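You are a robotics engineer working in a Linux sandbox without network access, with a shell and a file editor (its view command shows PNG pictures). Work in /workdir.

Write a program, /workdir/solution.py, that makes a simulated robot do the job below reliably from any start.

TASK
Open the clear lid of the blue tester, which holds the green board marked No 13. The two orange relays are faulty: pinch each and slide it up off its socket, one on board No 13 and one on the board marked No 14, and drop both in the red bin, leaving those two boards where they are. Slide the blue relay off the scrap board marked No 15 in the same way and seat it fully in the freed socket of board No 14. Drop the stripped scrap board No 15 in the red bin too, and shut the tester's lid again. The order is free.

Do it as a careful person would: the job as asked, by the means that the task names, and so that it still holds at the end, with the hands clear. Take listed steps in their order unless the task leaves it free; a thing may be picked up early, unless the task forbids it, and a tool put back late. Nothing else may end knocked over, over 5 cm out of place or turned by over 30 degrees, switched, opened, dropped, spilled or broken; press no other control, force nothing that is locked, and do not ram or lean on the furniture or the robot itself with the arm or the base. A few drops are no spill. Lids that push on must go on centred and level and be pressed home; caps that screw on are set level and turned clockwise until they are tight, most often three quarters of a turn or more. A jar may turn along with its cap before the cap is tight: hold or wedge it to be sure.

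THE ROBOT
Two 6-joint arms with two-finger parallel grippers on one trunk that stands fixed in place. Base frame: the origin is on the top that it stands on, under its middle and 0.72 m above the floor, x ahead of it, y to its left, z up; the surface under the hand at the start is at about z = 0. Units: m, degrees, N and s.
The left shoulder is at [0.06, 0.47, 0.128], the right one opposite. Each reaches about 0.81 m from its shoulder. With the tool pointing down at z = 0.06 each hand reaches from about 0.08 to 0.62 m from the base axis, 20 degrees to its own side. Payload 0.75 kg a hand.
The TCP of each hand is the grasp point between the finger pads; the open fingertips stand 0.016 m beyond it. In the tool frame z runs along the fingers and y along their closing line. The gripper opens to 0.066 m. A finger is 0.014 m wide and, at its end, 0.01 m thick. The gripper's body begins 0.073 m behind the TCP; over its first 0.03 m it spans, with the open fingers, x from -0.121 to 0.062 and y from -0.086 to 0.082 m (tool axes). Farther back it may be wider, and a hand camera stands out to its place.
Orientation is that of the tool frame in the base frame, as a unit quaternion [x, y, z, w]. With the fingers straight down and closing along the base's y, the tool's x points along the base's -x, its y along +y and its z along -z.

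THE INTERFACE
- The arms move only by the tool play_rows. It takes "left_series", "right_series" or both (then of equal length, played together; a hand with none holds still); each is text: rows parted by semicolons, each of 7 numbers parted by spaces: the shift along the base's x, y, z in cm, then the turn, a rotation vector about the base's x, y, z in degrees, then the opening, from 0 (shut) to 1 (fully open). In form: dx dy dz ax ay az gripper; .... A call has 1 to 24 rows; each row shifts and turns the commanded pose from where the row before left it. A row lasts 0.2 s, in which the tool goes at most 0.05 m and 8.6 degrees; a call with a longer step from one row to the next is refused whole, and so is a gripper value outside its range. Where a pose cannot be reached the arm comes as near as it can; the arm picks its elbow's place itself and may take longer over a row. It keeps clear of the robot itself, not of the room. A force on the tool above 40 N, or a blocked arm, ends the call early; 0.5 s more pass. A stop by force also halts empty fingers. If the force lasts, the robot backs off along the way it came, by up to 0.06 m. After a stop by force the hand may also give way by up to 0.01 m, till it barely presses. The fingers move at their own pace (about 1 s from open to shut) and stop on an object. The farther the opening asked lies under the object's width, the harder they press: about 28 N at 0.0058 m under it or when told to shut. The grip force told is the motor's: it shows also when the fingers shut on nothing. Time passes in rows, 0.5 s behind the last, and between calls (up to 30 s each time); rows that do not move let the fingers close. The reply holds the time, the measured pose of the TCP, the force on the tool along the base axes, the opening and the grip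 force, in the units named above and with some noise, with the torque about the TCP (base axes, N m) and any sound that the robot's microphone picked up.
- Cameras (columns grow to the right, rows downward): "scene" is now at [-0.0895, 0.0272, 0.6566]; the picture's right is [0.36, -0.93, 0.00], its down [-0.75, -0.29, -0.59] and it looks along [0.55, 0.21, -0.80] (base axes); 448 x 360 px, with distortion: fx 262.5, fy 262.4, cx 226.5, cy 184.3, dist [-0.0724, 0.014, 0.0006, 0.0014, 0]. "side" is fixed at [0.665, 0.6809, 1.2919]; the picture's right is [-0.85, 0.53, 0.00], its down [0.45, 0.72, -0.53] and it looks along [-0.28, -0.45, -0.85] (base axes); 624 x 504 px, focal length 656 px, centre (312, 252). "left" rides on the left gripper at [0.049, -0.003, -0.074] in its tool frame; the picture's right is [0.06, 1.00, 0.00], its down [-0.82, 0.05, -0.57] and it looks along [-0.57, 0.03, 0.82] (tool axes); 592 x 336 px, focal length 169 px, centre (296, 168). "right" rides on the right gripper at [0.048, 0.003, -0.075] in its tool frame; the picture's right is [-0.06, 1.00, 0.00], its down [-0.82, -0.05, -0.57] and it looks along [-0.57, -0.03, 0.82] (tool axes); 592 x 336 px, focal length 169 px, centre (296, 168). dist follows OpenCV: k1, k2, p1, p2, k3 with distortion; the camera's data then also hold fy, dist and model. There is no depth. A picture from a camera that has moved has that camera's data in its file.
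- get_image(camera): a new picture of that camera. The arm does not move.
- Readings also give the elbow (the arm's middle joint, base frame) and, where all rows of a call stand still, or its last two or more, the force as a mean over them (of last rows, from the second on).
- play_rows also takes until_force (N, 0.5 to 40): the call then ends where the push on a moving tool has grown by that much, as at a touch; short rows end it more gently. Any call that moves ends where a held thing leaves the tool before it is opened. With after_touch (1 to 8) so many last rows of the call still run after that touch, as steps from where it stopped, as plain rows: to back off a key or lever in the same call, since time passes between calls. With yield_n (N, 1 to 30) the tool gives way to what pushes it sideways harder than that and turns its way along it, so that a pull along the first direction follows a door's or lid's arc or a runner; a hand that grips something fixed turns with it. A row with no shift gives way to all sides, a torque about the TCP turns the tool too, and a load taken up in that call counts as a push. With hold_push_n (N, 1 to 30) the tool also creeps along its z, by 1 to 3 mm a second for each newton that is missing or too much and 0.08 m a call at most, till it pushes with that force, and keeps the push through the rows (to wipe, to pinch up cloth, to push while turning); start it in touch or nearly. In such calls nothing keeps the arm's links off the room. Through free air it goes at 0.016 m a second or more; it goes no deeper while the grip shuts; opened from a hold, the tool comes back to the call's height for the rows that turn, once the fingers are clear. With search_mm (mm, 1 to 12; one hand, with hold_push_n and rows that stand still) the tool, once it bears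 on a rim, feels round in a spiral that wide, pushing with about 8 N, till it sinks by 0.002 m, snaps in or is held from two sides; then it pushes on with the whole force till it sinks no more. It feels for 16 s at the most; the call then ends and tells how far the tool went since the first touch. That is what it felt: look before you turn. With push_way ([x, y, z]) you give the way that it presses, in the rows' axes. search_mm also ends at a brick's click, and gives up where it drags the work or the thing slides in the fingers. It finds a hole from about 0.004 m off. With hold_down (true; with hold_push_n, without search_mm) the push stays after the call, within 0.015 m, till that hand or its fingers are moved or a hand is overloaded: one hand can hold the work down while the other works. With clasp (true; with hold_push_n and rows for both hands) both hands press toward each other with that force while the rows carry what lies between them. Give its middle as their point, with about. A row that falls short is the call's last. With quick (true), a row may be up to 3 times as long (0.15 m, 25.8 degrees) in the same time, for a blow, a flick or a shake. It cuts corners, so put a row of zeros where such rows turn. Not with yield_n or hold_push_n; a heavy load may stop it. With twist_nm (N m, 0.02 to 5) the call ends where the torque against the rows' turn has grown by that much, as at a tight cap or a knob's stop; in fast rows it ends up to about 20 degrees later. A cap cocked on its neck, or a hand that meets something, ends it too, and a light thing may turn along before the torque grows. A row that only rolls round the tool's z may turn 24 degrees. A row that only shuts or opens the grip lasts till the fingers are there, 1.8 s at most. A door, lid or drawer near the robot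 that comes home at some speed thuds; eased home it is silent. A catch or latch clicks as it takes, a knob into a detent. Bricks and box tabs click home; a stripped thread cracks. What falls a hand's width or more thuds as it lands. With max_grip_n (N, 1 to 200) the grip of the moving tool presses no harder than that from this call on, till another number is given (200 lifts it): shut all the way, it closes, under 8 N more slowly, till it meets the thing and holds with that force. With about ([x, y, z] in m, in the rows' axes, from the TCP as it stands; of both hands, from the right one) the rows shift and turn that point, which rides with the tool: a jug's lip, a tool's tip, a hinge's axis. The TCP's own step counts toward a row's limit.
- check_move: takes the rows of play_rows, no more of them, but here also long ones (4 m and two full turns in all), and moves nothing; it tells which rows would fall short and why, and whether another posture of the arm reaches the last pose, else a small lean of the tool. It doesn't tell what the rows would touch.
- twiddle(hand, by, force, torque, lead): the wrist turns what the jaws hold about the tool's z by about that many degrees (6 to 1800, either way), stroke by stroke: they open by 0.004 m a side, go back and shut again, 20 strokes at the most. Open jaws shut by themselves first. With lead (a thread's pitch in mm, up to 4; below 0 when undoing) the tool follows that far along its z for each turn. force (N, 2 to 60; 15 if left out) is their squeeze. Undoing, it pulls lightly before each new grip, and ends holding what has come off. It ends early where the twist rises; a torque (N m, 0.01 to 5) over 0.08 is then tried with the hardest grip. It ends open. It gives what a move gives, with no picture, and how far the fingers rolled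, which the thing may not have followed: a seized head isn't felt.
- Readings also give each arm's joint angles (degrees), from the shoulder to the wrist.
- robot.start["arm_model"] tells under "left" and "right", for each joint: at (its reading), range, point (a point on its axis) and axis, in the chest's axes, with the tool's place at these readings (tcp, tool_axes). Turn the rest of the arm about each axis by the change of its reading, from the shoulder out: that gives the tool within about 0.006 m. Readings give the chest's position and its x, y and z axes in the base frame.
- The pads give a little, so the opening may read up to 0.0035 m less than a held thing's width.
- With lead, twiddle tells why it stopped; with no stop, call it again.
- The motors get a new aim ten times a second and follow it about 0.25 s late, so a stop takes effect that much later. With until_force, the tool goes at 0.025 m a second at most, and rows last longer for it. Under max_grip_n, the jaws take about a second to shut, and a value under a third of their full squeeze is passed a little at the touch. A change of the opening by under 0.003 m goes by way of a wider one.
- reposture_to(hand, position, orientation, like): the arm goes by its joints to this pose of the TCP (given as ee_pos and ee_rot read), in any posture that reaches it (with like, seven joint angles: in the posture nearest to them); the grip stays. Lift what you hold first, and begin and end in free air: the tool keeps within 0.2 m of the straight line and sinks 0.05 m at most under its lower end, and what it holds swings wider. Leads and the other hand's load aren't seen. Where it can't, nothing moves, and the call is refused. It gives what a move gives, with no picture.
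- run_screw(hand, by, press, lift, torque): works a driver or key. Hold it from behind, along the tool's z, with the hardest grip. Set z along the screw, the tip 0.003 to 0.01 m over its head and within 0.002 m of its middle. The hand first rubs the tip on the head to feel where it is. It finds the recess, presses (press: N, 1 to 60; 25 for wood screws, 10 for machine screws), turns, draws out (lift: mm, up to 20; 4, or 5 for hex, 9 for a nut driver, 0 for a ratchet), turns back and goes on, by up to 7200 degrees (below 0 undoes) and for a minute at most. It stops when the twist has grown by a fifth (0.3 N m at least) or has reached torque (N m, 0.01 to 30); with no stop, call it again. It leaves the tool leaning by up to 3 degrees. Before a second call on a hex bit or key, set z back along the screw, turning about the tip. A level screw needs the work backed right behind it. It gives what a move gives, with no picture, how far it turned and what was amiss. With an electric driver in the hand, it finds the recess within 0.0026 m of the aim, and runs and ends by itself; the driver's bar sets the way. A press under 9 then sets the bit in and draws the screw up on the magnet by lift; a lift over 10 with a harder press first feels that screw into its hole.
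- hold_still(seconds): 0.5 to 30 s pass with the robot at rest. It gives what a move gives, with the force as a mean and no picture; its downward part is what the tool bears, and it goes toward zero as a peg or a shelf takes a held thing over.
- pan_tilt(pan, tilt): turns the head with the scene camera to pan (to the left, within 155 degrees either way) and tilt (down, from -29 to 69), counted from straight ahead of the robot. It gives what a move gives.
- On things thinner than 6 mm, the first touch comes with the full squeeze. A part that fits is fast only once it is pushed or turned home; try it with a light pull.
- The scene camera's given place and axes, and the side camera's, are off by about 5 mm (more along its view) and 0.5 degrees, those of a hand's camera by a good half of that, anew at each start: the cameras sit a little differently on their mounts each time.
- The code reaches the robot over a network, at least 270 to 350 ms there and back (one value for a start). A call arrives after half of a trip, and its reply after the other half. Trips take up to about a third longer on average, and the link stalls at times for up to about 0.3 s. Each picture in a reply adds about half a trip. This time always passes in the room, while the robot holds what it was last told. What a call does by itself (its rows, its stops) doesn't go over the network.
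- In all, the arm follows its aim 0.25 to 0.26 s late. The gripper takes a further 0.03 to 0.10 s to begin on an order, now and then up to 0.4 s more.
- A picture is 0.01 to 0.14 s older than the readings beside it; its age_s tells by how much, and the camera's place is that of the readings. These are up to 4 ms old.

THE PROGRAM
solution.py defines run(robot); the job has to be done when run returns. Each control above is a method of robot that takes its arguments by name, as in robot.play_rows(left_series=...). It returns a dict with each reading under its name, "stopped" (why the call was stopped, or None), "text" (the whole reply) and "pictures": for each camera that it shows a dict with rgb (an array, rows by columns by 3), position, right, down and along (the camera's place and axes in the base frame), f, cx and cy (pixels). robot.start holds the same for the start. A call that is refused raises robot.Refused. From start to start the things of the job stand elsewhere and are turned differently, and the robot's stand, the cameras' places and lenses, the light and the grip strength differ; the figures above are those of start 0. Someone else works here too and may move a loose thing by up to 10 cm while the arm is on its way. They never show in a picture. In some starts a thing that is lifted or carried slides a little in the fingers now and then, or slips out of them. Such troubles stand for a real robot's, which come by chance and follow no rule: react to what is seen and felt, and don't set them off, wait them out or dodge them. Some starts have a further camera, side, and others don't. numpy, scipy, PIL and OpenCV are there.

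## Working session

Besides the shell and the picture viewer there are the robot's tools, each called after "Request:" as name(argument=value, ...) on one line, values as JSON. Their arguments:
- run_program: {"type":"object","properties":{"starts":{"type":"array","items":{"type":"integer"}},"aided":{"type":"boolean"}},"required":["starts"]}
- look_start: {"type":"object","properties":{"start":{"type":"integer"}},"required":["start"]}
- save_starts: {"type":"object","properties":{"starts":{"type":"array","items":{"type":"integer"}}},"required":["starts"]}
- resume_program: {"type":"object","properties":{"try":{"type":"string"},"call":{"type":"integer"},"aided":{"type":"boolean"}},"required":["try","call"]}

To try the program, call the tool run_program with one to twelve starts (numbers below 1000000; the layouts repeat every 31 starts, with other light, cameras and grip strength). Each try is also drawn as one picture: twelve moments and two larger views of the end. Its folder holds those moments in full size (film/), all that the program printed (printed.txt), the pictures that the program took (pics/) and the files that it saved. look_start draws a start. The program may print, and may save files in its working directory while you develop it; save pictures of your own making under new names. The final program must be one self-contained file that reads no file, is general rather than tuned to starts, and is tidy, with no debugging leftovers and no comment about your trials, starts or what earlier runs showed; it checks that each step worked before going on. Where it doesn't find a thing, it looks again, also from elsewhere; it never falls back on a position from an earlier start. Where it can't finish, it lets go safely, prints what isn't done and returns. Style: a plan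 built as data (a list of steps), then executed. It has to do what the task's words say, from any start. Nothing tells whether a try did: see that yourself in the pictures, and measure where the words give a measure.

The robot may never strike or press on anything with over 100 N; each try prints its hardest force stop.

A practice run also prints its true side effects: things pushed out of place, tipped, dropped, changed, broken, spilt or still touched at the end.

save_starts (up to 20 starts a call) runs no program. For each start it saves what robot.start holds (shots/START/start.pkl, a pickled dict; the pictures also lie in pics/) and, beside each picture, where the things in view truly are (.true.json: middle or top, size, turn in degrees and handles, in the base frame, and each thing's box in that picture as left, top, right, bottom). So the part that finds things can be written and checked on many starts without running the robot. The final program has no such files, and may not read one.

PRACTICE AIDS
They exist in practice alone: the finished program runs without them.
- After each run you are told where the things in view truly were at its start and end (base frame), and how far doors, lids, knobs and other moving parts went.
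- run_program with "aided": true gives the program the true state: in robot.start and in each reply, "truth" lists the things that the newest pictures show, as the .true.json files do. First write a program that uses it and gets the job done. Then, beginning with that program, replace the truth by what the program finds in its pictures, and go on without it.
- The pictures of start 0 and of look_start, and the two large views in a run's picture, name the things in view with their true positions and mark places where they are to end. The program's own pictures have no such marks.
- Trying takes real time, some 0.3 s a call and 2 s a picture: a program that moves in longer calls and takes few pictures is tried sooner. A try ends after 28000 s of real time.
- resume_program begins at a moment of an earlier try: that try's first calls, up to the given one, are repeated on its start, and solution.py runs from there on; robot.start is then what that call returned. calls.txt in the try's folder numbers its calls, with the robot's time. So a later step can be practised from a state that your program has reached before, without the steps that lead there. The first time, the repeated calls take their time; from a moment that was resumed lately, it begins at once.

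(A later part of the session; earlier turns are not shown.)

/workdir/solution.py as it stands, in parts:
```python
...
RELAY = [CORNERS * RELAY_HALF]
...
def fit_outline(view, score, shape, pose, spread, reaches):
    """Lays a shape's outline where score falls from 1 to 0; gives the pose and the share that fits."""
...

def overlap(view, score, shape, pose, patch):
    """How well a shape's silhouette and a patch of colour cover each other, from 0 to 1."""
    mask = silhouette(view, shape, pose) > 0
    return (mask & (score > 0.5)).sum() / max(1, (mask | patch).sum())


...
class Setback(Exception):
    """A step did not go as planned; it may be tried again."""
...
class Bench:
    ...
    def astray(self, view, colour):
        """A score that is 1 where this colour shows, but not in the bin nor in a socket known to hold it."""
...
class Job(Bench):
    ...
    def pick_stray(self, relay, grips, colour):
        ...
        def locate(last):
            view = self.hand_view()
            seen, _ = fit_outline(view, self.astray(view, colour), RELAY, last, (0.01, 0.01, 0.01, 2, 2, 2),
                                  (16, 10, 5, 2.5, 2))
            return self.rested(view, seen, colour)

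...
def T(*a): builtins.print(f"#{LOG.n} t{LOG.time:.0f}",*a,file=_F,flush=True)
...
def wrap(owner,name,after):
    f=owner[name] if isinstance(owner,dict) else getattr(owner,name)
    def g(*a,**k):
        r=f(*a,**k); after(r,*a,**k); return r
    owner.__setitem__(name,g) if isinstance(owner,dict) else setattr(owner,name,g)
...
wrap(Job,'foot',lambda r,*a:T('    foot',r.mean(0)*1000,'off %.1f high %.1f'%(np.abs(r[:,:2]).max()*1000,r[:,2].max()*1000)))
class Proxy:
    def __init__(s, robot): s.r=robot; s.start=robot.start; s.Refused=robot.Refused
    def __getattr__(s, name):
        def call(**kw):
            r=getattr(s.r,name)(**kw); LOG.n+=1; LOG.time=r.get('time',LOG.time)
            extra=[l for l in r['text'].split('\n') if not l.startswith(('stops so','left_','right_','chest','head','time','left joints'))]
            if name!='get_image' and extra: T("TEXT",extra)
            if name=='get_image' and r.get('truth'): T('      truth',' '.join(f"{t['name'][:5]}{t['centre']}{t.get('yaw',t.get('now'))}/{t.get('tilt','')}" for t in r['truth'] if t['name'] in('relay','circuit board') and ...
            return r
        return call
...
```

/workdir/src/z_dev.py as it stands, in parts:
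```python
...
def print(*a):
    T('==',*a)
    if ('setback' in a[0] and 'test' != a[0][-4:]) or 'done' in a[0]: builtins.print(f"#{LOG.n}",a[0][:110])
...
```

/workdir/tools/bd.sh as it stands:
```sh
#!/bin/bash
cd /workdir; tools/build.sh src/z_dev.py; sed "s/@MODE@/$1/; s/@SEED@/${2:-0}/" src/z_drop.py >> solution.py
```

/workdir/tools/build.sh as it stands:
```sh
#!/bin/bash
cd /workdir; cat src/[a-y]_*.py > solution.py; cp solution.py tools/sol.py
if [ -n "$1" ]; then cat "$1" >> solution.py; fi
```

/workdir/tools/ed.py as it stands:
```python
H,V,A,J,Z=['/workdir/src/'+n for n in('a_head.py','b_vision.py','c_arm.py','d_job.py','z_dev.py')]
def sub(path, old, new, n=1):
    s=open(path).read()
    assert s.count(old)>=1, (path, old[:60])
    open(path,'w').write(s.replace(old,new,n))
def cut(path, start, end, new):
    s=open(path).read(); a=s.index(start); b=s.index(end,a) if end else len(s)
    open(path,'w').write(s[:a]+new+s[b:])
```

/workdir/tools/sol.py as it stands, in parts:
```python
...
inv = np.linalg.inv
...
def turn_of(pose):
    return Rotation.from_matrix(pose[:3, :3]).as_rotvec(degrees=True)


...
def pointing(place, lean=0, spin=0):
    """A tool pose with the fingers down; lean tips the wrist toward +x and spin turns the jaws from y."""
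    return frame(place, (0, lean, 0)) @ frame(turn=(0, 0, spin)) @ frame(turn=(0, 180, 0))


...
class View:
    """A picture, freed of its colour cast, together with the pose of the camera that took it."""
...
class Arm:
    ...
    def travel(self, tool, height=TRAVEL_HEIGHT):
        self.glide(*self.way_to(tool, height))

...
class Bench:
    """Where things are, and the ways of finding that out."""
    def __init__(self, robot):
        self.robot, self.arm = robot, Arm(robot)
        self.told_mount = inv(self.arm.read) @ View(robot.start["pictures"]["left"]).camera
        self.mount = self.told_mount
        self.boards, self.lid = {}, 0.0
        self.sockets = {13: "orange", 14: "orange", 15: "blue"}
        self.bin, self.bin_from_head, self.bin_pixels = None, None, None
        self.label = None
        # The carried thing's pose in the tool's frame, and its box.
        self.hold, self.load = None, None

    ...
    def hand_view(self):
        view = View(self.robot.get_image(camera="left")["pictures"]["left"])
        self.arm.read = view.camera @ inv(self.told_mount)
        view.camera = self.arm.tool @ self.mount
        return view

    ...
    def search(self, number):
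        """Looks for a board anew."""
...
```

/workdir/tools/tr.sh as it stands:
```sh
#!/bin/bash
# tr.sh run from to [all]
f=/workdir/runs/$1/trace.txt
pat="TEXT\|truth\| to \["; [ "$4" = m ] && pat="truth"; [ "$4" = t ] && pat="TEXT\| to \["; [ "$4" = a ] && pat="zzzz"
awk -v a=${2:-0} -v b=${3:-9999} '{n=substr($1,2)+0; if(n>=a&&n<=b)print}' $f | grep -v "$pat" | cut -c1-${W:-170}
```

```bash
cd /workdir; tools/tr.sh 020_start10 130 165 m | grep -v " board\|label" | cut -c1-130; tools/tr.sh 020_start10 1130 1204 m | grep -v " board\|label" | cut -c1-130 | head -50; echo; tools/tr.sh 020_start58 232 262 m | grep -v " board\|label" | cut -c1-130;  tools/tr.sh 020_start58 316 342 m | grep -v " board\|label" | cut -c1-130
```

```text
#130 t285  to [277.  225.6  38.8] lean 2 err [ 0.4  0.5 -1. ][ 0.1  0.1 -0.1] op 55.8
#132 t288  to [277.8 225.6  41.9] lean 2 err [ 0.5 -0.2  0.2][-0.1 -0.1 -0.1] op 31.0
#133 t290  to [277.8 225.6  46.9] lean 2 err [-0.4  0.5 -0.1][0.3 0.2 0.3] op 31.0
#134 t294  to [277.8 225.6  77.9] lean 2 err [ 1.4 -1.3 -0.8][-0.  -0.2  0.2] op 31.0
#137 t308  to [222.1 203.   63.4] lean 10 err [ 0.7  0.4 -1.1][ 0.1  0.1 -0.1] op 31.0
#138 t308     foot [-1.6 -0.5 27.8] off 1.7 high 28.7
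#139 t313  to [225.6 204.2  43.5] lean 9 err [ 1.3 -1.9 -0.8][-0.1 -0.1  0. ] op 31.0
#140 t313     foot [ 4.  -1.7  7.4] off 4.1 high 7.5
#141 t316  to [225.3 204.3  43.5] lean 9 err [ 0.4 -0.  -0.2][-0.1 -0.2  0.1] op 31.0
#142 t316     foot [2.6 0.1 7.9] off 2.7 high 8.1
#143 t320  to [225.2 204.4  43.5] lean 9 err [ 0.8 -1.6  0.9][-0.2 -0.4  0.1] op 31.0
#144 t320     foot [ 2.6 -0.9  9.4] off 2.6 high 9.6
#145 t323  to [225.2 204.1  43.5] lean 9 err [-1.   1.1  0.1][ 0.1  0.3 -0.2] op 31.0
#146 t323     foot [1.2 1.2 8.1] off 1.3 high 8.1
#147 t327  to [225.1 204.3  43.5] lean 9 err [ 1.  -1.   0.3][-0.3 -0.3 -0. ] op 31.0
#148 t327     foot [ 3.2 -1.1  8.8] off 3.2 high 9.1
#149 t331  to [225.5 204.3  43.5] lean 9 err [-1.2  1.4  0.1][ 0.3  0.1 -0.2] op 31.0
#150 t331     foot [1.5 1.8 8.4] off 1.8 high 8.6
#151 t335  to [225.3 204.1  43.5] lean 9 err [-1.   0.2  0.6][-0.1  0.1 -0. ] op 31.0
#152 t335     foot [1.3 0.1 8.8] off 1.3 high 8.9
#153 t339  to [225.3 204.3  43.6] lean 9 err [ 0.3 -0.2  0.3][-0.2 -0.   0. ] op 31.0
#154 t339     foot [2.6 0.1 8.8] off 2.6 high 8.9
#155 t343  to [225.3 204.2  43.5] lean 9 err [-0.1  0.2  0.2][ 0.1 -0.   0.3] op 31.0
#156 t343     foot [2.5 0.6 8.9] off 2.6 high 9.0
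#157 t348  to [225.2 204.1  43.4] lean 9 err [-0.   0.1 -0.3][ 0.1  0.1 -0. ] op 31.0
#158 t348     foot [2.3 0.3 7.8] off 2.3 high 7.8
#159 t352  to [225.3 204.2  43.5] lean 9 err [ 0.8 -0.1  0.9][-0.  -0.3 -0.1] op 31.0
#160 t352     foot [ 3.1 -0.   9.1] off 3.1 high 9.3
#161 t356  to [225.2 204.1  43.5] lean 9 err [0.2 0.4 0.4][ 0.1 -0.1 -0.1] op 31.0
#162 t356     foot [2.5 0.5 8.8] off 2.5 high 9.0
#163 t360  to [225.1 204.3  43.5] lean 9 err [ 0.1 -0.4 -0.2][ 0.1 -0.1  0.1] op 31.0
#164 t360     foot [ 2.1 -0.1  8.1] off 2.1 high 8.2
#165 t364  to [225.5 204.3  43.5] lean 9 err [-0.2 -1.   0.7][-0.2 -0.   0. ] op 31.0
#1130 t2344  to [226.4 204.   49.8] lean 11 err [ 0.4 -0.7  1.2][-0.2  0.1 -0.1] op 31.0
#1130 t2344 ==   setback: the blue relay does not go into the socket
#1131 t2346  to [230.8 203.2  70.6] lean 11 err [ 0.2  0.6 -2.3][0.3 0.2 0.3] op 31.0
#1133 t2353  to [160.  275.   59.9] lean 11 err [0.1 0.  0. ][-0.4 -0.3  0.3] op 31.0
#1134 t2356  to [160.  275.   39.9] lean 11 err [ 0.8 -0.5  1.7][-0.   0.1  0.1] op 31.0
#1136 t2360  to [170.6 274.3  90.5] lean 11 err [0.4 0.9 0.7][-0.2 -0.1  0.4] op 47.0
#1136 t2360 == see that the blue relay is still seated
#1139 t2371  to [226.8 203.4  76.6] lean 0 err [-0.1 -0.9 -0.7][0.  0.1 0.1] op 47.0
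#1142 t2379  to [226.5 202.7 190. ] lean 1 err [-0.4  0.8 -1.6][ 0.3  0.2 -0. ] op 66.0
#1144 t2382  to [236.1 203.5 210. ] lean 0 err [-1.6  2.1  0.2][ 0. -0. -0.] op 66.0
#1146 t2386  to [158.1 273.3 134.4] lean 0 err [0.5 2.2 0.9][-0.1 -0.   0.2] op 66.0
#1147 t2386     stray [160.6 274.8  21.4][ 8. -3. -1.]
#1148 t2389  to [155.6 274.8  86.4] lean 0 err [ 0.8 -2.   2.6][-0.5 -0.1  0.2] op 66.0
#1151 t2398  to [156.5 252.9  93.4] lean 15 err [-0.1 -0.5  0.5][-0.1  0.   0. ] op 66.0
#1154 t2403  to [158.4 261.9  59.6] lean 15 err [-0.4 -0.2 -0.5][ 0.  -0.   0.1] op 66.0
#1156 t2405 TEXT ['stopped in row 6 (left hand): the force on the tool passed its limit at 48 N (the readings are from after the s
#1156 t2405 ==   setback: stopped in row 6 (left hand): the force on the tool passed its limit at 48 N (the readings are from afte
#1159 t2410  to [155.9 249.2 104.4] lean 15 err [-0.8 -1.6  0.2][-0.1 -0.1 -0.2] op 66.0
#1162 t2418  to [224.4 202.7  76.6] lean 0 err [ 0.9 -0.3 -1.4][0.2 0.  0.3] op 66.0
#1165 t2425  to [225.2 202.5 190. ] lean 0 err [ 0.1  0.  -0.8][ 0.1 -0.  -0. ] op 66.0
#1167 t2428  to [235.3 202.5 210. ] lean 0 err [-0.7  0.4  0. ][-0.1  0.1 -0.3] op 66.0
#1169 t2431  to [214.4 266.2 135. ] lean 0 err [-1.4  0.4 -0.8][-0.  -0.1 -0.2] op 66.0
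#1170 t2431     stray [214.5 267.1  26.1][-1.  -6.8 -2.1]
#1171 t2435  to [209.5 267.1  91.1] lean 0 err [ 1.5 -3.   4.9][-0.5 -0.3 -0.1] op 66.0
#1173 t2440  to [177.8 267.9  78.6] lean 38 err [-0.6 -3.6 -0.2][-0.2  0.3  0. ] op 66.0
#1176 t2445  to [199.5 261.2  57.3] lean 37 err [ 0.2  0.9 -0.4][ 0.2  0.  -0.1] op 55.9
#1178 t2448  to [215.8 261.8  35.3] lean 39 err [-0.7  0.8  0.3][-0.4  0.3  0.3] op 55.9
#1180 t2452  to [214.8 262.8  39.8] lean 38 err [-0.7 -0.7 -0.1][-0.3  0.3  0.1] op 31.3
#1181 t2454  to [214.8 262.8  44.8] lean 38 err [-0.2 -0.2  0.8][-0.1  0.   0.1] op 31.3
#1182 t2457  to [214.8 262.8  75.8] lean 38 err [ 0.2 -0.5  0.7][-0.   0.   0.1] op 31.3
#1183 t2461  to [220.2 204.   63. ] lean 39 err [ 0.1  2.  -2.3][ 0.9 -0.  -0.1] op 31.3
#1184 t2461     foot [ 0.3  8.3 23.7] off 8.5 high 24.1
#1185 t2466  to [220.1 197.9  42.3] lean 38 err [-0.3 -0.7  1.4][-0.3 -0.1  0.1] op 31.3
#1186 t2466     foot [ 0.1 -1.2  8.9] off 1.2 high 9.1
#1187 t2471  to [220.3 197.9  42.3] lean 38 err [ 0.6 -1.2  1.1][-0.5 -0.2  0.1] op 31.3
#1188 t2471     foot [ 0.9 -1.   8.8] off 1.2 high 8.9
#1189 t2476  to [220.2 198.1  42.4] lean 38 err [-0.3 -0.7  0.4][ 0.2 -0.   0. ] op 31.3
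#1190 t2476     foot [-0.3 -0.7  8.2] off 0.7 high 8.3
#1191 t2481  to [220.4 197.9  37. ] lean 38 err [-0.1 -2.1  3.1][-0.6 -0.3 -0. ] op 31.3
#1192 t2481     foot [ 0.7 -2.6  5.7] off 2.6 high 6.0
#1193 t2485  to [220.4 197.7  42.3] lean 38 err [-0.1  0.6 -1. ][0.1 0.  0. ] op 31.3
#1194 t2485     foot [0.5 0.2 6.3] off 0.5 high 6.4
#1195 t2489  to [219.8 199.   37. ] lean 38 err [-0.4 -0.8 -0.8][0.1 0.2 0. ] op 31.3
#1196 t2489     foot [0.4 0.3 1.4] off 0.4 high 1.6
#1197 t2494  to [219.1 197.7  31. ] lean 38 err [ 0.3 -0.8  3.1][-0.2 -0.3 -0.4] op 31.3
#1198 t2496  to [219.4 196.9  34.1] lean 38 err [ 0.  -0.1  0.2][-0.  -0.1  0.1] op 31.3
#1200 t2500  to [200.8 197.6  58.1] lean 38 err [-0.7 -1.  -0.3][-0.2 -0.1  0.3] op 51.1
#1201 t2503  to [224.8 197.5  76.6] lean 0 err [-1.3  2.2 -2.3][ 0.5 -0.  -0.3] op 51.1
#1202 t2503     foot [-0.2 -0.4 -0.2] off 0.6 high 0.0
#1202 t2503 == take the hand clear

#232 t541  to [173.6  65.   30. ] lean 3 err [-0.4  1.  -0. ][0.  0.  0.2] op 56.3
#234 t545  to [173.8  66.1  34.2] lean 3 err [0.3 0.1 0.1][ 0.2 -0.2  0.1] op 31.1
#235 t547  to [173.8  66.1  39.2] lean 3 err [ 1.4 -1.3  1.2][-0.2  0.  -0.1] op 31.1
#236 t551  to [173.8  66.1  70.2] lean 3 err [ 1.3  0.6 -0.9][ 0.2 -0.1 -0.2] op 31.0
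#238 t559  to [220.1 253.3  59.9] lean 0 err [-0.  -0.6  1.6][-0.   0.1 -0.1] op 30.7
#239 t559     foot [-0.6 -0.4 26.9] off 0.7 high 27.7
#240 t564  to [219.8 253.   43. ] lean 1 err [ 0.  -0.8  0.6][0.2 0.2 0.2] op 30.7
#241 t564     foot [-1.5 -1.   8.6] off 1.5 high 8.8
#242 t568  to [219.6 252.7  43.1] lean 1 err [ 1.2 -2.   3.8][-0.6 -0.4  0.3] op 30.7
#243 t568     foot [-0.2 -3.1 12.4] off 3.2 high 12.8
#244 t572  to [219.5 252.9  43.1] lean 1 err [-1.3  0.1 -0.5][0.  0.1 0.1] op 30.7
#245 t572     foot [-3.1 -0.8  7.7] off 3.1 high 7.7
#246 t575  to [219.6 252.7  43.1] lean 1 err [-0.4 -0.5  0.9][-0.   0.2 -0.1] op 30.7
#247 t575     foot [-2.1 -1.2  9.5] off 2.1 high 9.7
#248 t579  to [219.6 252.7  43.1] lean 1 err [0.8 0.6 1.8][-0.1 -0.1  0.1] op 30.7
#249 t579     foot [-0.5 -0.6 10.3] off 0.6 high 10.4
#250 t582  to [219.5 252.8  43.1] lean 1 err [ 0.5 -0.3 -0.7][-0.  -0.1  0.1] op 30.7
#251 t582     foot [-0.9 -0.9  7.6] off 1.0 high 7.6
#252 t586  to [219.5 252.8  43.1] lean 1 err [ 0.8 -0.3  2.1][-0.  -0.1 -0.1] op 30.7
#253 t586     foot [-1.4 -1.7 10. ] off 1.7 high 10.1
#254 t590  to [219.8 252.8  43.1] lean 1 err [-1.3  1.3  0.5][0.1 0.  0. ] op 30.7
#255 t590     foot [-2.5  0.5  9. ] off 2.5 high 9.1
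#256 t593  to [219.5 252.6  43.1] lean 1 err [-0.4 -0.9  0.6][ 0.1 -0.  -0.2] op 30.7
#257 t593     foot [-2.2 -2.   8.9] off 2.3 high 8.9
#258 t598  to [219.6 252.7  43.1] lean 1 err [ 0.2 -0.6  0.2][ 0.1 -0.2 -0.2] op 30.7
#259 t598     foot [-1.  -1.2  9.2] off 1.3 high 9.4
#260 t602  to [219.5 252.8  43.1] lean 1 err [ 1.5 -1.1  0.2][-0.2 -0.2 -0.1] op 30.7
#261 t602     foot [ 0.1 -1.9  8.9] off 2.0 high 9.1
#262 t606  to [219.5 252.8  43.1] lean 1 err [-0.4  1.1 -0.8][ 0.1  0.2 -0.1] op 30.7
#316 t722  to [219.7 252.7  43. ] lean 1 err [0.8 0.1 0.8][ 0.1 -0.2 -0.2] op 30.7
#317 t722     foot [-0.3 -0.6  9.2] off 0.7 high 9.3
#318 t726  to [219.6 252.7  37.7] lean 1 err [0.6 0.1 3. ][-0.2 -0.1 -0.2] op 30.7
#318 t726 ==   setback: the blue relay does not go into the socket
#319 t729  to [220.4 252.8  60.8] lean 1 err [ 1.1 -1.3  0.9][-0.  -0.  -0.2] op 30.7
#321 t732  to [219.6 252.7  64.7] lean 1 err [-1.7  2.4 -4.3][ 0.  -0.2 -0.2] op 30.7
#322 t732     foot [-3.7  2.6 26.1] off 3.8 high 26.4
#323 t738  to [219.7 251.8  43.1] lean 0 err [ 2.6  0.7 -0.2][-0.1 -0.3  0.1] op 30.7
#324 t738     foot [ 1.2 -0.4  8. ] off 1.2 high 8.2
#325 t741  to [219.8 252.3  43.1] lean 0 err [ 1.5 -0.4  0.4][-0.4 -0.2 -0.4] op 30.7
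#326 t741     foot [ 0.2 -0.9  9.1] off 1.2 high 9.2
#327 t745  to [219.9 252.   43.2] lean 0 err [ 1.6  1.1 -0.1][ 0.1 -0.1  0.1] op 30.7
#328 t745     foot [0.5 0.4 8. ] off 0.5 high 8.2
#329 t748  to [219.7 251.9  37.8] lean 0 err [-0.2  1.1 -0.6][ 0.2 -0.1 -0. ] op 30.7
#330 t748     foot [-0.7  0.3  2.2] off 0.8 high 2.4
#331 t752  to [218.7 252.   31.8] lean 0 err [0.6 0.3 3.5][-0.4 -0.3  0. ] op 30.7
#332 t754  to [219.3 252.3  35.3] lean 1 err [ 0.2 -0.2  0.2][-0.1 -0.2  0. ] op 30.7
#334 t758  to [219.3 252.6  65.3] lean 1 err [-1.9  1.9 -2.7][ 0.2  0.1 -0. ] op 51.0
#336 t768  to [221.6 251.3  76.6] lean 0 err [ 0.4 -0.4 -0.3][ 0.  -0.1 -0.2] op 51.0
#337 t768     foot [ 0.  -0.7  0.4] off 0.8 high 0.7
#337 t768 == see that the blue relay is still seated
#339 t773  to [221.2 252.3  76.6] lean 0 err [-0.7  1.8 -2. ][ 0.1  0.1 -0.1] op 51.0
#340 t773     foot [ 0.3 -0.9 -0.1] off 0.9 high 0.2
#340 t773 == take the hand clear
#342 t779  to [220. 300. 300.] lean 0 err [ 1.2  0.4 -1. ][ 0.4  0.2 -0.1] op 51.0
#342 t779 == All done.
```

```bash
cd /workdir; cat > /tmp/d1.py <<'EOF'
import glob,re,sys,numpy as np
np.set_printoptions(precision=1,suppress=True)
for d in sorted(glob.glob('/workdir/runs/019_*')+glob.glob('/workdir/runs/020_*')):
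    L=open(d+'/trace.txt').read().split('\n'); ds=[]; last=None; prevfoot=None
    for l in L:
        if ' to [' in l: last=np.array(re.search(r'err \[([^\]]*)\]',l).group(1).split(),float); 
        if ' foot ' in l and last is not None:
            f=np.array(re.search(r'foot \[([^\]]*)\]',l).group(1).split(),float)
            if 7<f[2]<11 and prevfoot is not None and prevfoot[2]>7 and np.abs(prevfoot[:2]).max()>0.8: ds.append(f-last-(0,0,8.3))
            prevfoot=f
    if ds: print(d[-11:],len(ds),np.median(ds,0),np.std(ds,0))
EOF
python /tmp/d1.py; tools/tr.sh 020_start10 151 158 a | cut -c1-150
```

```text
019_start43 2 [ 0.5  0.6 -0.5] [0.5 0.  0.1]
019_start48 8 [-0.2 -0.2 -0.1] [0.1 0.2 0.2]
019_start49 3 [-0.2 -0.1  0.4] [0.2 0.2 0.1]
019_start50 1 [-0.4 -0.1  0. ] [0. 0. 0.]
019_start51 4 [-0.1  0.  -0.1] [0.1 0.2 0.1]
019_start52 2 [-0.2  0.6  0. ] [0.2 0.4 0. ]
019_start53 1 [0.1 0.3 0. ] [0. 0. 0.]
019_start54 6 [ 0.1  0.2 -0.3] [0.3 0.2 0.1]
019_start55 2 [-0.2 -0.2  0.1] [0.2 0.1 0.2]
019_start56 1 [-0.1 -0.3 -0.2] [0. 0. 0.]
019_start57 1 [-0.6  0.3 -0.4] [0. 0. 0.]
019_start58 6 [-0.5 -0.1  0.1] [1.2 0.4 0.1]
020_start10 446 [ 2.3  0.2 -0.1] [0.3 0.2 0.3]
020_start14 3 [0.4 0.1 0.1] [0.5 0.1 0.3]
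020_start21 2 [-0.8 -1.4  0.7] [0.8 1.6 0.7]
020_start58 37 [-1.4 -0.8  0.1] [0.3 0.2 0.3]
/020_start7 2 [ 0.2  0.6 -0. ] [0.4 0.4 0.1]
#151 t335  to [225.3 204.1  43.5] lean 9 err [-1.   0.2  0.6][-0.1  0.1 -0. ] op 31.0
#152 t335       truth relay[0.392, 0.472, 0.069]-90.0/0 relay[0.215, -0.057, 0.019]-91.0/0 relay[0.223, 0.201, 0.025]-90.0/0 circu[0.38, 0.15, 0.01]-9
#152 t335     board 56 [0.  0.2 0.2][ 0.  -0.1  0. ]
#152 t335     label [-0.1  0.  -0.1][0.  0.1 0. ]
#152 t335     foot [1.3 0.1 8.8] off 1.3 high 8.9
#153 t339  to [225.3 204.3  43.6] lean 9 err [ 0.3 -0.2  0.3][-0.2 -0.   0. ] op 31.0
#154 t339       truth relay[0.392, 0.472, 0.069]-90.0/0 relay[0.215, -0.057, 0.019]-91.0/0 relay[0.224, 0.201, 0.025]-90.0/0 circu[0.38, 0.15, 0.01]-9
#154 t339     board 57 [ 0.1 -0.1  0.1][ 0.  0. -0.]
#154 t339     label [0.1 0.  0.1][ 0.  -0.1 -0. ]
#154 t339     foot [2.6 0.1 8.8] off 2.6 high 8.9
#155 t343  to [225.3 204.2  43.5] lean 9 err [-0.1  0.2  0.2][ 0.1 -0.   0.3] op 31.0
#156 t343       truth relay[0.392, 0.472, 0.069]-90.0/0 relay[0.215, -0.057, 0.019]-91.0/0 relay[0.224, 0.201, 0.025]-90.0/0 circu[0.38, 0.15, 0.01]-9
#156 t343     board 56 [-0.  -0.1 -0.2][-0.  0. -0.]
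#156 t343     label [ 0.1 -0.   0.1][-0.1 -0.1  0. ]
#156 t343     foot [2.5 0.6 8.9] off 2.6 high 9.0
#157 t348  to [225.2 204.1  43.4] lean 9 err [-0.   0.1 -0.3][ 0.1  0.1 -0. ] op 31.0
#158 t348       truth relay[0.392, 0.472, 0.069]-90.0/0 relay[0.215, -0.057, 0.019]-91.0/0 relay[0.224, 0.201, 0.024]-90.0/0 circu[0.38, 0.15, 0.01]-9
#158 t348     board 56 [-0.   0.1  0.1][ 0.  0. -0.]
#158 t348     label [-0.1  0.  -0.1][ 0.1  0.  -0. ]
#158 t348     foot [2.3 0.3 7.8] off 2.3 high 7.8
```

```bash
cd /workdir; cat > /tmp/z_x.py <<'EOF'

np.set_printoptions(precision=1, suppress=True, linewidth=200)
def run(robot):
    b=Bench(robot); arm=b.arm; out=open('trace.txt','w')
    print('told',b.told_mount[:3,3]*1000,file=out)
    for spin,lean in ((0,0),(0,0),(-90,0),(-170,0),(-170,10),(90,0),(0,30)):
        arm.travel(pointing((0.25,0.2,0.2),lean=lean,spin=spin))
        r=arm.read.copy()
        v=View(robot.get_image(camera='left')['pictures']['left'])
        m=inv(r)@v.camera
        print(spin,lean,(m-b.told_mount)[:3,3]*1000,turn_of(m@inv(b.told_mount)),'base',(v.camera@inv(b.told_mount)-r)[:3,3]*1000,file=out)
    rep=robot.get_image(camera='left'); print(list(rep),rep['text'][:300],file=out)
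EOF
tools/build.sh /tmp/z_x.py
```

```text
(no output)
```

Request:
run_program(starts=[10,58], aided=true)

```text
start 10: the program ran to its end; ended at 43 s after 18 calls; force stops 0; side effects: none; picture: runs/021_start10/film.png
truly, at the start (base frame, m): tester lid middle [0.386, 0.42, 0.089], turned to -0.0 degrees (shut 0.0, open 85.0); relay middle [0.392, 0.472, 0.069], turned -90.0 degrees; reject bin middle [0.252, -0.057, 0.063], turned 90.0 degrees; relay middle [0.222, 0.202, 0.017], turned -90.0 degrees; relay middle [0.382, 0.202, 0.017], turned -90.0 degrees; relay socket of board No 14 top [0.222, 0.202, 0.002], turned -90.0 degrees; circuit board middle [0.38, 0.15, 0.01], turned -90.0 degrees; lid middle [0.43, -0.47, 0.236], turned -90.0 degrees; deionised water bottle middle [0.43, -0.47, 0.122], turned -90.0 degrees; tester power switch middle [0.267, 0.335, 0.071], turned to 0.0 degrees (shut 0.0, open 90.0); tester start button middle [0.267, 0.385, 0.061], slid to -0.0 (shut 0.0, open 0.004); circuit board middle [0.39, 0.42, 0.062], turned -90.0 degrees; antistatic brush middle [0.27, -0.5, 0.018], turned -90.0 degrees; board tester middle [0.355, 0.42, 0.035], turned -90.0 degrees; spare gripper jaw middle [0.26, -0.41, 0.006], turned -90.0 degrees; circuit board middle [0.435, -0.66, 0.064], turned -90.0 degrees
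truly, at the end (base frame, m): tester lid middle [0.386, 0.42, 0.089], turned to -0.0 degrees (shut 0.0, open 85.0); relay middle [0.392, 0.472, 0.069], turned -90.0 degrees; reject bin middle [0.252, -0.057, 0.063], turned 90.0 degrees; relay middle [0.222, 0.202, 0.017], turned -90.0 degrees; relay middle [0.382, 0.202, 0.017], turned -90.0 degrees; relay socket of board No 14 top [0.222, 0.202, 0.002], turned -90.0 degrees; circuit board middle [0.38, 0.15, 0.01], turned -90.0 degrees; lid middle [0.43, -0.47, 0.236], turned -90.0 degrees; tester power switch middle [0.267, 0.335, 0.071], turned to 0.0 degrees (shut 0.0, open 90.0); circuit board middle [0.22, 0.15, 0.01], turned -90.0 degrees; tester start button middle [0.267, 0.385, 0.061], slid to -0.0 (shut 0.0, open 0.004); deionised water bottle middle [0.43, -0.47, 0.122], turned -90.0 degrees; board tester middle [0.355, 0.42, 0.035], turned -90.0 degrees; circuit board middle [0.39, 0.42, 0.062], turned -90.0 degrees; antistatic brush middle [0.27, -0.5, 0.018], turned -90.0 degrees; spare gripper jaw middle [0.26, -0.41, 0.006], turned -90.0 degrees
truly, parts that move: tester lid turns from 0 (shut) to 85 (open) degrees: -0 at the start, -0 to -0 on the way, -0 at the end; tester power switch turns from 0 (shut) to 90 (open) degrees: 0 at the start, 0 to 0 on the way, 0 at the end; tester start button slides from 0 (shut) to 4 (open) mm: -0 at the start, -0 to -0 on the way, -0 at the end

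start 58: the program ran to its end; ended at 44 s after 18 calls; force stops 0; side effects: none; picture: runs/021_start58/film.png
truly, at the start (base frame, m): tester lid middle [0.386, 0.47, 0.089], turned to -0.0 degrees (shut 0.0, open 85.0); relay middle [0.392, 0.522, 0.069], turned -90.0 degrees; reject bin middle [0.462, -0.004, 0.063], turned 94.0 degrees; relay middle [0.222, 0.252, 0.017], turned -90.0 degrees; relay middle [0.382, 0.252, 0.017], turned -90.0 degrees; relay socket of board No 14 top [0.222, 0.252, 0.002], turned -90.0 degrees; circuit board middle [0.38, 0.2, 0.01], turned -90.0 degrees; lid middle [0.43, -0.42, 0.236], turned -90.0 degrees; deionised water bottle middle [0.43, -0.42, 0.122], turned -90.0 degrees; tester power switch middle [0.267, 0.385, 0.071], turned to 0.0 degrees (shut 0.0, open 90.0); tester start button middle [0.267, 0.435, 0.061], slid to -0.0 (shut 0.0, open 0.004); circuit board middle [0.39, 0.47, 0.062], turned -90.0 degrees; board tester middle [0.355, 0.47, 0.035], turned -90.0 degrees; antistatic brush middle [0.27, -0.45, 0.018], turned -90.0 degrees; circuit board middle [0.435, -0.61, 0.064], turned -90.0 degrees; spare gripper jaw middle [0.26, -0.36, 0.006], turned -90.0 degrees
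truly, at the end (base frame, m): tester lid middle [0.386, 0.47, 0.089], turned to -0.0 degrees (shut 0.0, open 85.0); relay middle [0.392, 0.522, 0.069], turned -90.0 degrees; reject bin middle [0.462, -0.004, 0.063], turned 94.0 degrees; relay middle [0.222, 0.252, 0.017], turned -90.0 degrees; relay middle [0.382, 0.252, 0.017], turned -90.0 degrees; relay socket of board No 14 top [0.222, 0.252, 0.002], turned -90.0 degrees; circuit board middle [0.38, 0.2, 0.01], turned -90.0 degrees; lid middle [0.43, -0.42, 0.236], turned -90.0 degrees; circuit board middle [0.22, 0.2, 0.01], turned -90.0 degrees; tester power switch middle [0.267, 0.385, 0.071], turned to 0.0 degrees (shut 0.0, open 90.0); deionised water bottle middle [0.43, -0.42, 0.122], turned -90.0 degrees; tester start button middle [0.267, 0.435, 0.061], slid to -0.0 (shut 0.0, open 0.004); antistatic brush middle [0.27, -0.45, 0.018], turned -90.0 degrees; circuit board middle [0.435, -0.61, 0.064], turned -90.0 degrees; board tester cord middle [0.513, 0.248, 0.009]; board tester middle [0.355, 0.47, 0.035], turned -90.0 degrees
truly, parts that move: tester lid turns from 0 (shut) to 85 (open) degrees: -0 at the start, -0 to -0 on the way, -0 at the end; tester power switch turns from 0 (shut) to 90 (open) degrees: 0 at the start, 0 to 0 on the way, 0 at the end; tester start button slides from 0 (shut) to 4 (open) mm: -0 at the start, -0 to -0 on the way, -0 at the end
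```

```bash
cd /workdir; cat runs/021*/trace.txt
```

```text
told [ 46.7  -2.5 -75.3]
0 0 [-0.2 -0.3 -0.2] [-0.1  0.1  0. ] base [ 0.  -0.2  0.1]
0 0 [-0.4 -0.3 -0.4] [-0.1  0.2  0. ] base [ 0.2 -0.2  0.3]
-90 0 [ 1.1  0.9 -0.4] [-0.1  0.1  0. ] base [1.1 1.2 0.3]
-170 0 [ 2.1 -0.1 -0.1] [-0.1  0.1  0.1] base [2.2 0.4 0. ]
-170 10 [ 2.1 -0.2 -0.4] [-0.1  0.1  0. ] base [ 2.2  0.4 -0. ]
90 0 [ 0.6 -1.4 -0.1] [-0.1  0.1  0.1] base [ 1.3 -0.7  0. ]
0 30 [ 0.1 -0.4 -0.3] [-0.1  0.   0. ] base [-0.  -0.3  0.4]
['stopped', 'text', 'taken', 'truth', 'pictures'] taken
told [ 48.2  -3.2 -75.3]
0 0 [ 0.2 -0.6 -0.4] [-0.  0. -0.] base [-0.2 -0.5  0.4]
0 0 [ 0.3 -0.4 -0.6] [-0.  0. -0.] base [-0.3 -0.3  0.6]
-90 0 [-1.  -0.7 -0.2] [-0.1  0.  -0.1] base [-0.6 -0.9  0.2]
-170 0 [-1.8  0.7 -0.1] [0.1 0.1 0. ] base [-1.5 -0.8 -0. ]
-170 10 [-1.7  0.8 -0.3] [0.  0.1 0.1] base [-1.4 -0.9  0.4]
90 0 [-0.3  1.3 -0.1] [ 0. -0.  0.] base [-1.2  0.3  0.1]
0 30 [ 0.4 -0.3  0.2] [ 0. -0.  0.] base [-0.4 -0.3  0.1]
['stopped', 'text', 'taken', 'truth', 'pictures'] taken
```

```bash
cd /workdir; cat > /tmp/e8.py <<'EOF'
from ed import *
sub(J,'''        self.told_mount = inv(self.arm.read) @ View(robot.start["pictures"]["left"]).camera
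        self.mount = self.told_mount
''','''        self.mount = inv(self.arm.read) @ View(robot.start["pictures"]["left"]).camera
''')
sub(J,'''        self.arm.read = view.camera @ inv(self.told_mount)
''','')
EOF
tools/py /tmp/e8.py; tools/build.sh; W=330 tools/tr.sh 020_start10 1146 1157 a | sed 's/relay\[0.392[^ ]* [^ ]* [^ ]* relay\[0.215[^ ]* [^ ]* [^ ]* //' | cut -c1-140; cat tools/strays.py | head -30; ls runs/020_start10/pics/*left.png | tail -22 | xargs -n1 basename | tr '\n' ' '
```

```text
#1146 t2386  to [158.1 273.3 134.4] lean 0 err [0.5 2.2 0.9][-0.1 -0.   0.2] op 66.0
#1147 t2386       truth relay[0.158, 0.271, 0.015]-90.0/0 circu[0.38, 0.15, 0.01]-90.0/0 circu[0.22, 0.148, 0.01]-90.0/0 circu[0.39, 0.42, 0
#1147 t2386     stray [160.6 274.8  21.4][ 8. -3. -1.]
#1148 t2389  to [155.6 274.8  86.4] lean 0 err [ 0.8 -2.   2.6][-0.5 -0.1  0.2] op 66.0
#1149 t2389       truth relay[0.215, 0.264, 0.015]-90.0/0 circu[0.38, 0.15, 0.01]-90.0/0 circu[0.22, 0.148, 0.01]-90.0/0 circu[0.39, 0.42, 0
#1149 t2389     label None
#1149 t2389     label None
#1149 t2389     label None
#1149 t2389     label None
#1151 t2398  to [156.5 252.9  93.4] lean 15 err [-0.1 -0.5  0.5][-0.1  0.   0. ] op 66.0
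#1153 t2400       truth relay[0.215, 0.264, 0.015]-90.0/0 circu[0.38, 0.15, 0.01]-90.0/0 circu[0.22, 0.148, 0.01]-90.0/0 circu[0.39, 0.42, 0
#1154 t2403  to [158.4 261.9  59.6] lean 15 err [-0.4 -0.2 -0.5][ 0.  -0.   0.1] op 66.0
#1155 t2403       truth relay[0.215, 0.264, 0.015]-90.0/0 circu[0.38, 0.15, 0.01]-90.0/0 circu[0.22, 0.148, 0.01]-90.0/0 circu[0.39, 0.42, 0
#1156 t2405 TEXT ['stopped in row 6 (left hand): the force on the tool passed its limit at 48 N (the readings are from after the stop); the 
#1156 t2405 ==   setback: stopped in row 6 (left hand): the force on the tool passed its limit at 48 N (the readings are from after the stop
import sys,re,pickle; sys.path.insert(0,'/workdir/tools')
from lib import *
def pairs(run):
    d='/workdir/runs/'+run
    tr=[l for l in open(d+'/trace.txt') if '   truth ' in l]
    fs=[f for f in sorted(glob.glob(d+'/pics/*.png')) if '/000_' not in f]
    assert len(tr)==len(fs),(len(tr),len(fs))
    for l,f in zip(tr,fs):
        th=[(n,np.array(eval(c)),float(y),float(t or 0)) for n,c,y,t in re.findall(r'(relay|circu)(\[[^\]]*\])([-0-9.]+)/([0-9.]*)',l)]
        yield int(l.split()[0][1:]),f,th
955_left.png 957_left.png 959_left.png 961_left.png 963_left.png 965_left.png 967_left.png 969_left.png 971_left.png 973_left.png 975_left.png 977_left.png 979_left.png 982_left.png 984_left.png 986_left.png 988_left.png 990_left.png 992_left.png 994_left.png 996_left.png 998_left.png 
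```

```bash
cd /workdir; cat > /tmp/e9.py <<'EOF'
from ed import *
sub(J,'''            seen, _ = fit_outline(view, self.astray(view, colour), RELAY, last, (0.01, 0.01, 0.01, 2, 2, 2),
                                  (16, 10, 5, 2.5, 2))
''','''            score = self.astray(view, colour)
            seen, _ = fit_outline(view, score, RELAY, last, (0.01, 0.01, 0.01, 2, 2, 2), (16, 10, 5, 2.5, 2))
            if overlap(view, score, RELAY, seen) < 0.7:
                raise Setback(f"the {colour} relay is no longer where it was seen")
''')
sub(V,"def overlap(view, score, shape, pose, patch):","def overlap(view, score, shape, pose, patch=False):")
sub(Z,"class Proxy:","wrap(G,'overlap',lambda r,*a:len(a)==4 and T('    present %.2f'%r))\nclass Proxy:")
EOF
tools/py /tmp/e9.py; tools/bd.sh blue 2; python -c "import ast;ast.parse(open('solution.py').read())"
```

```text
(no output)
```

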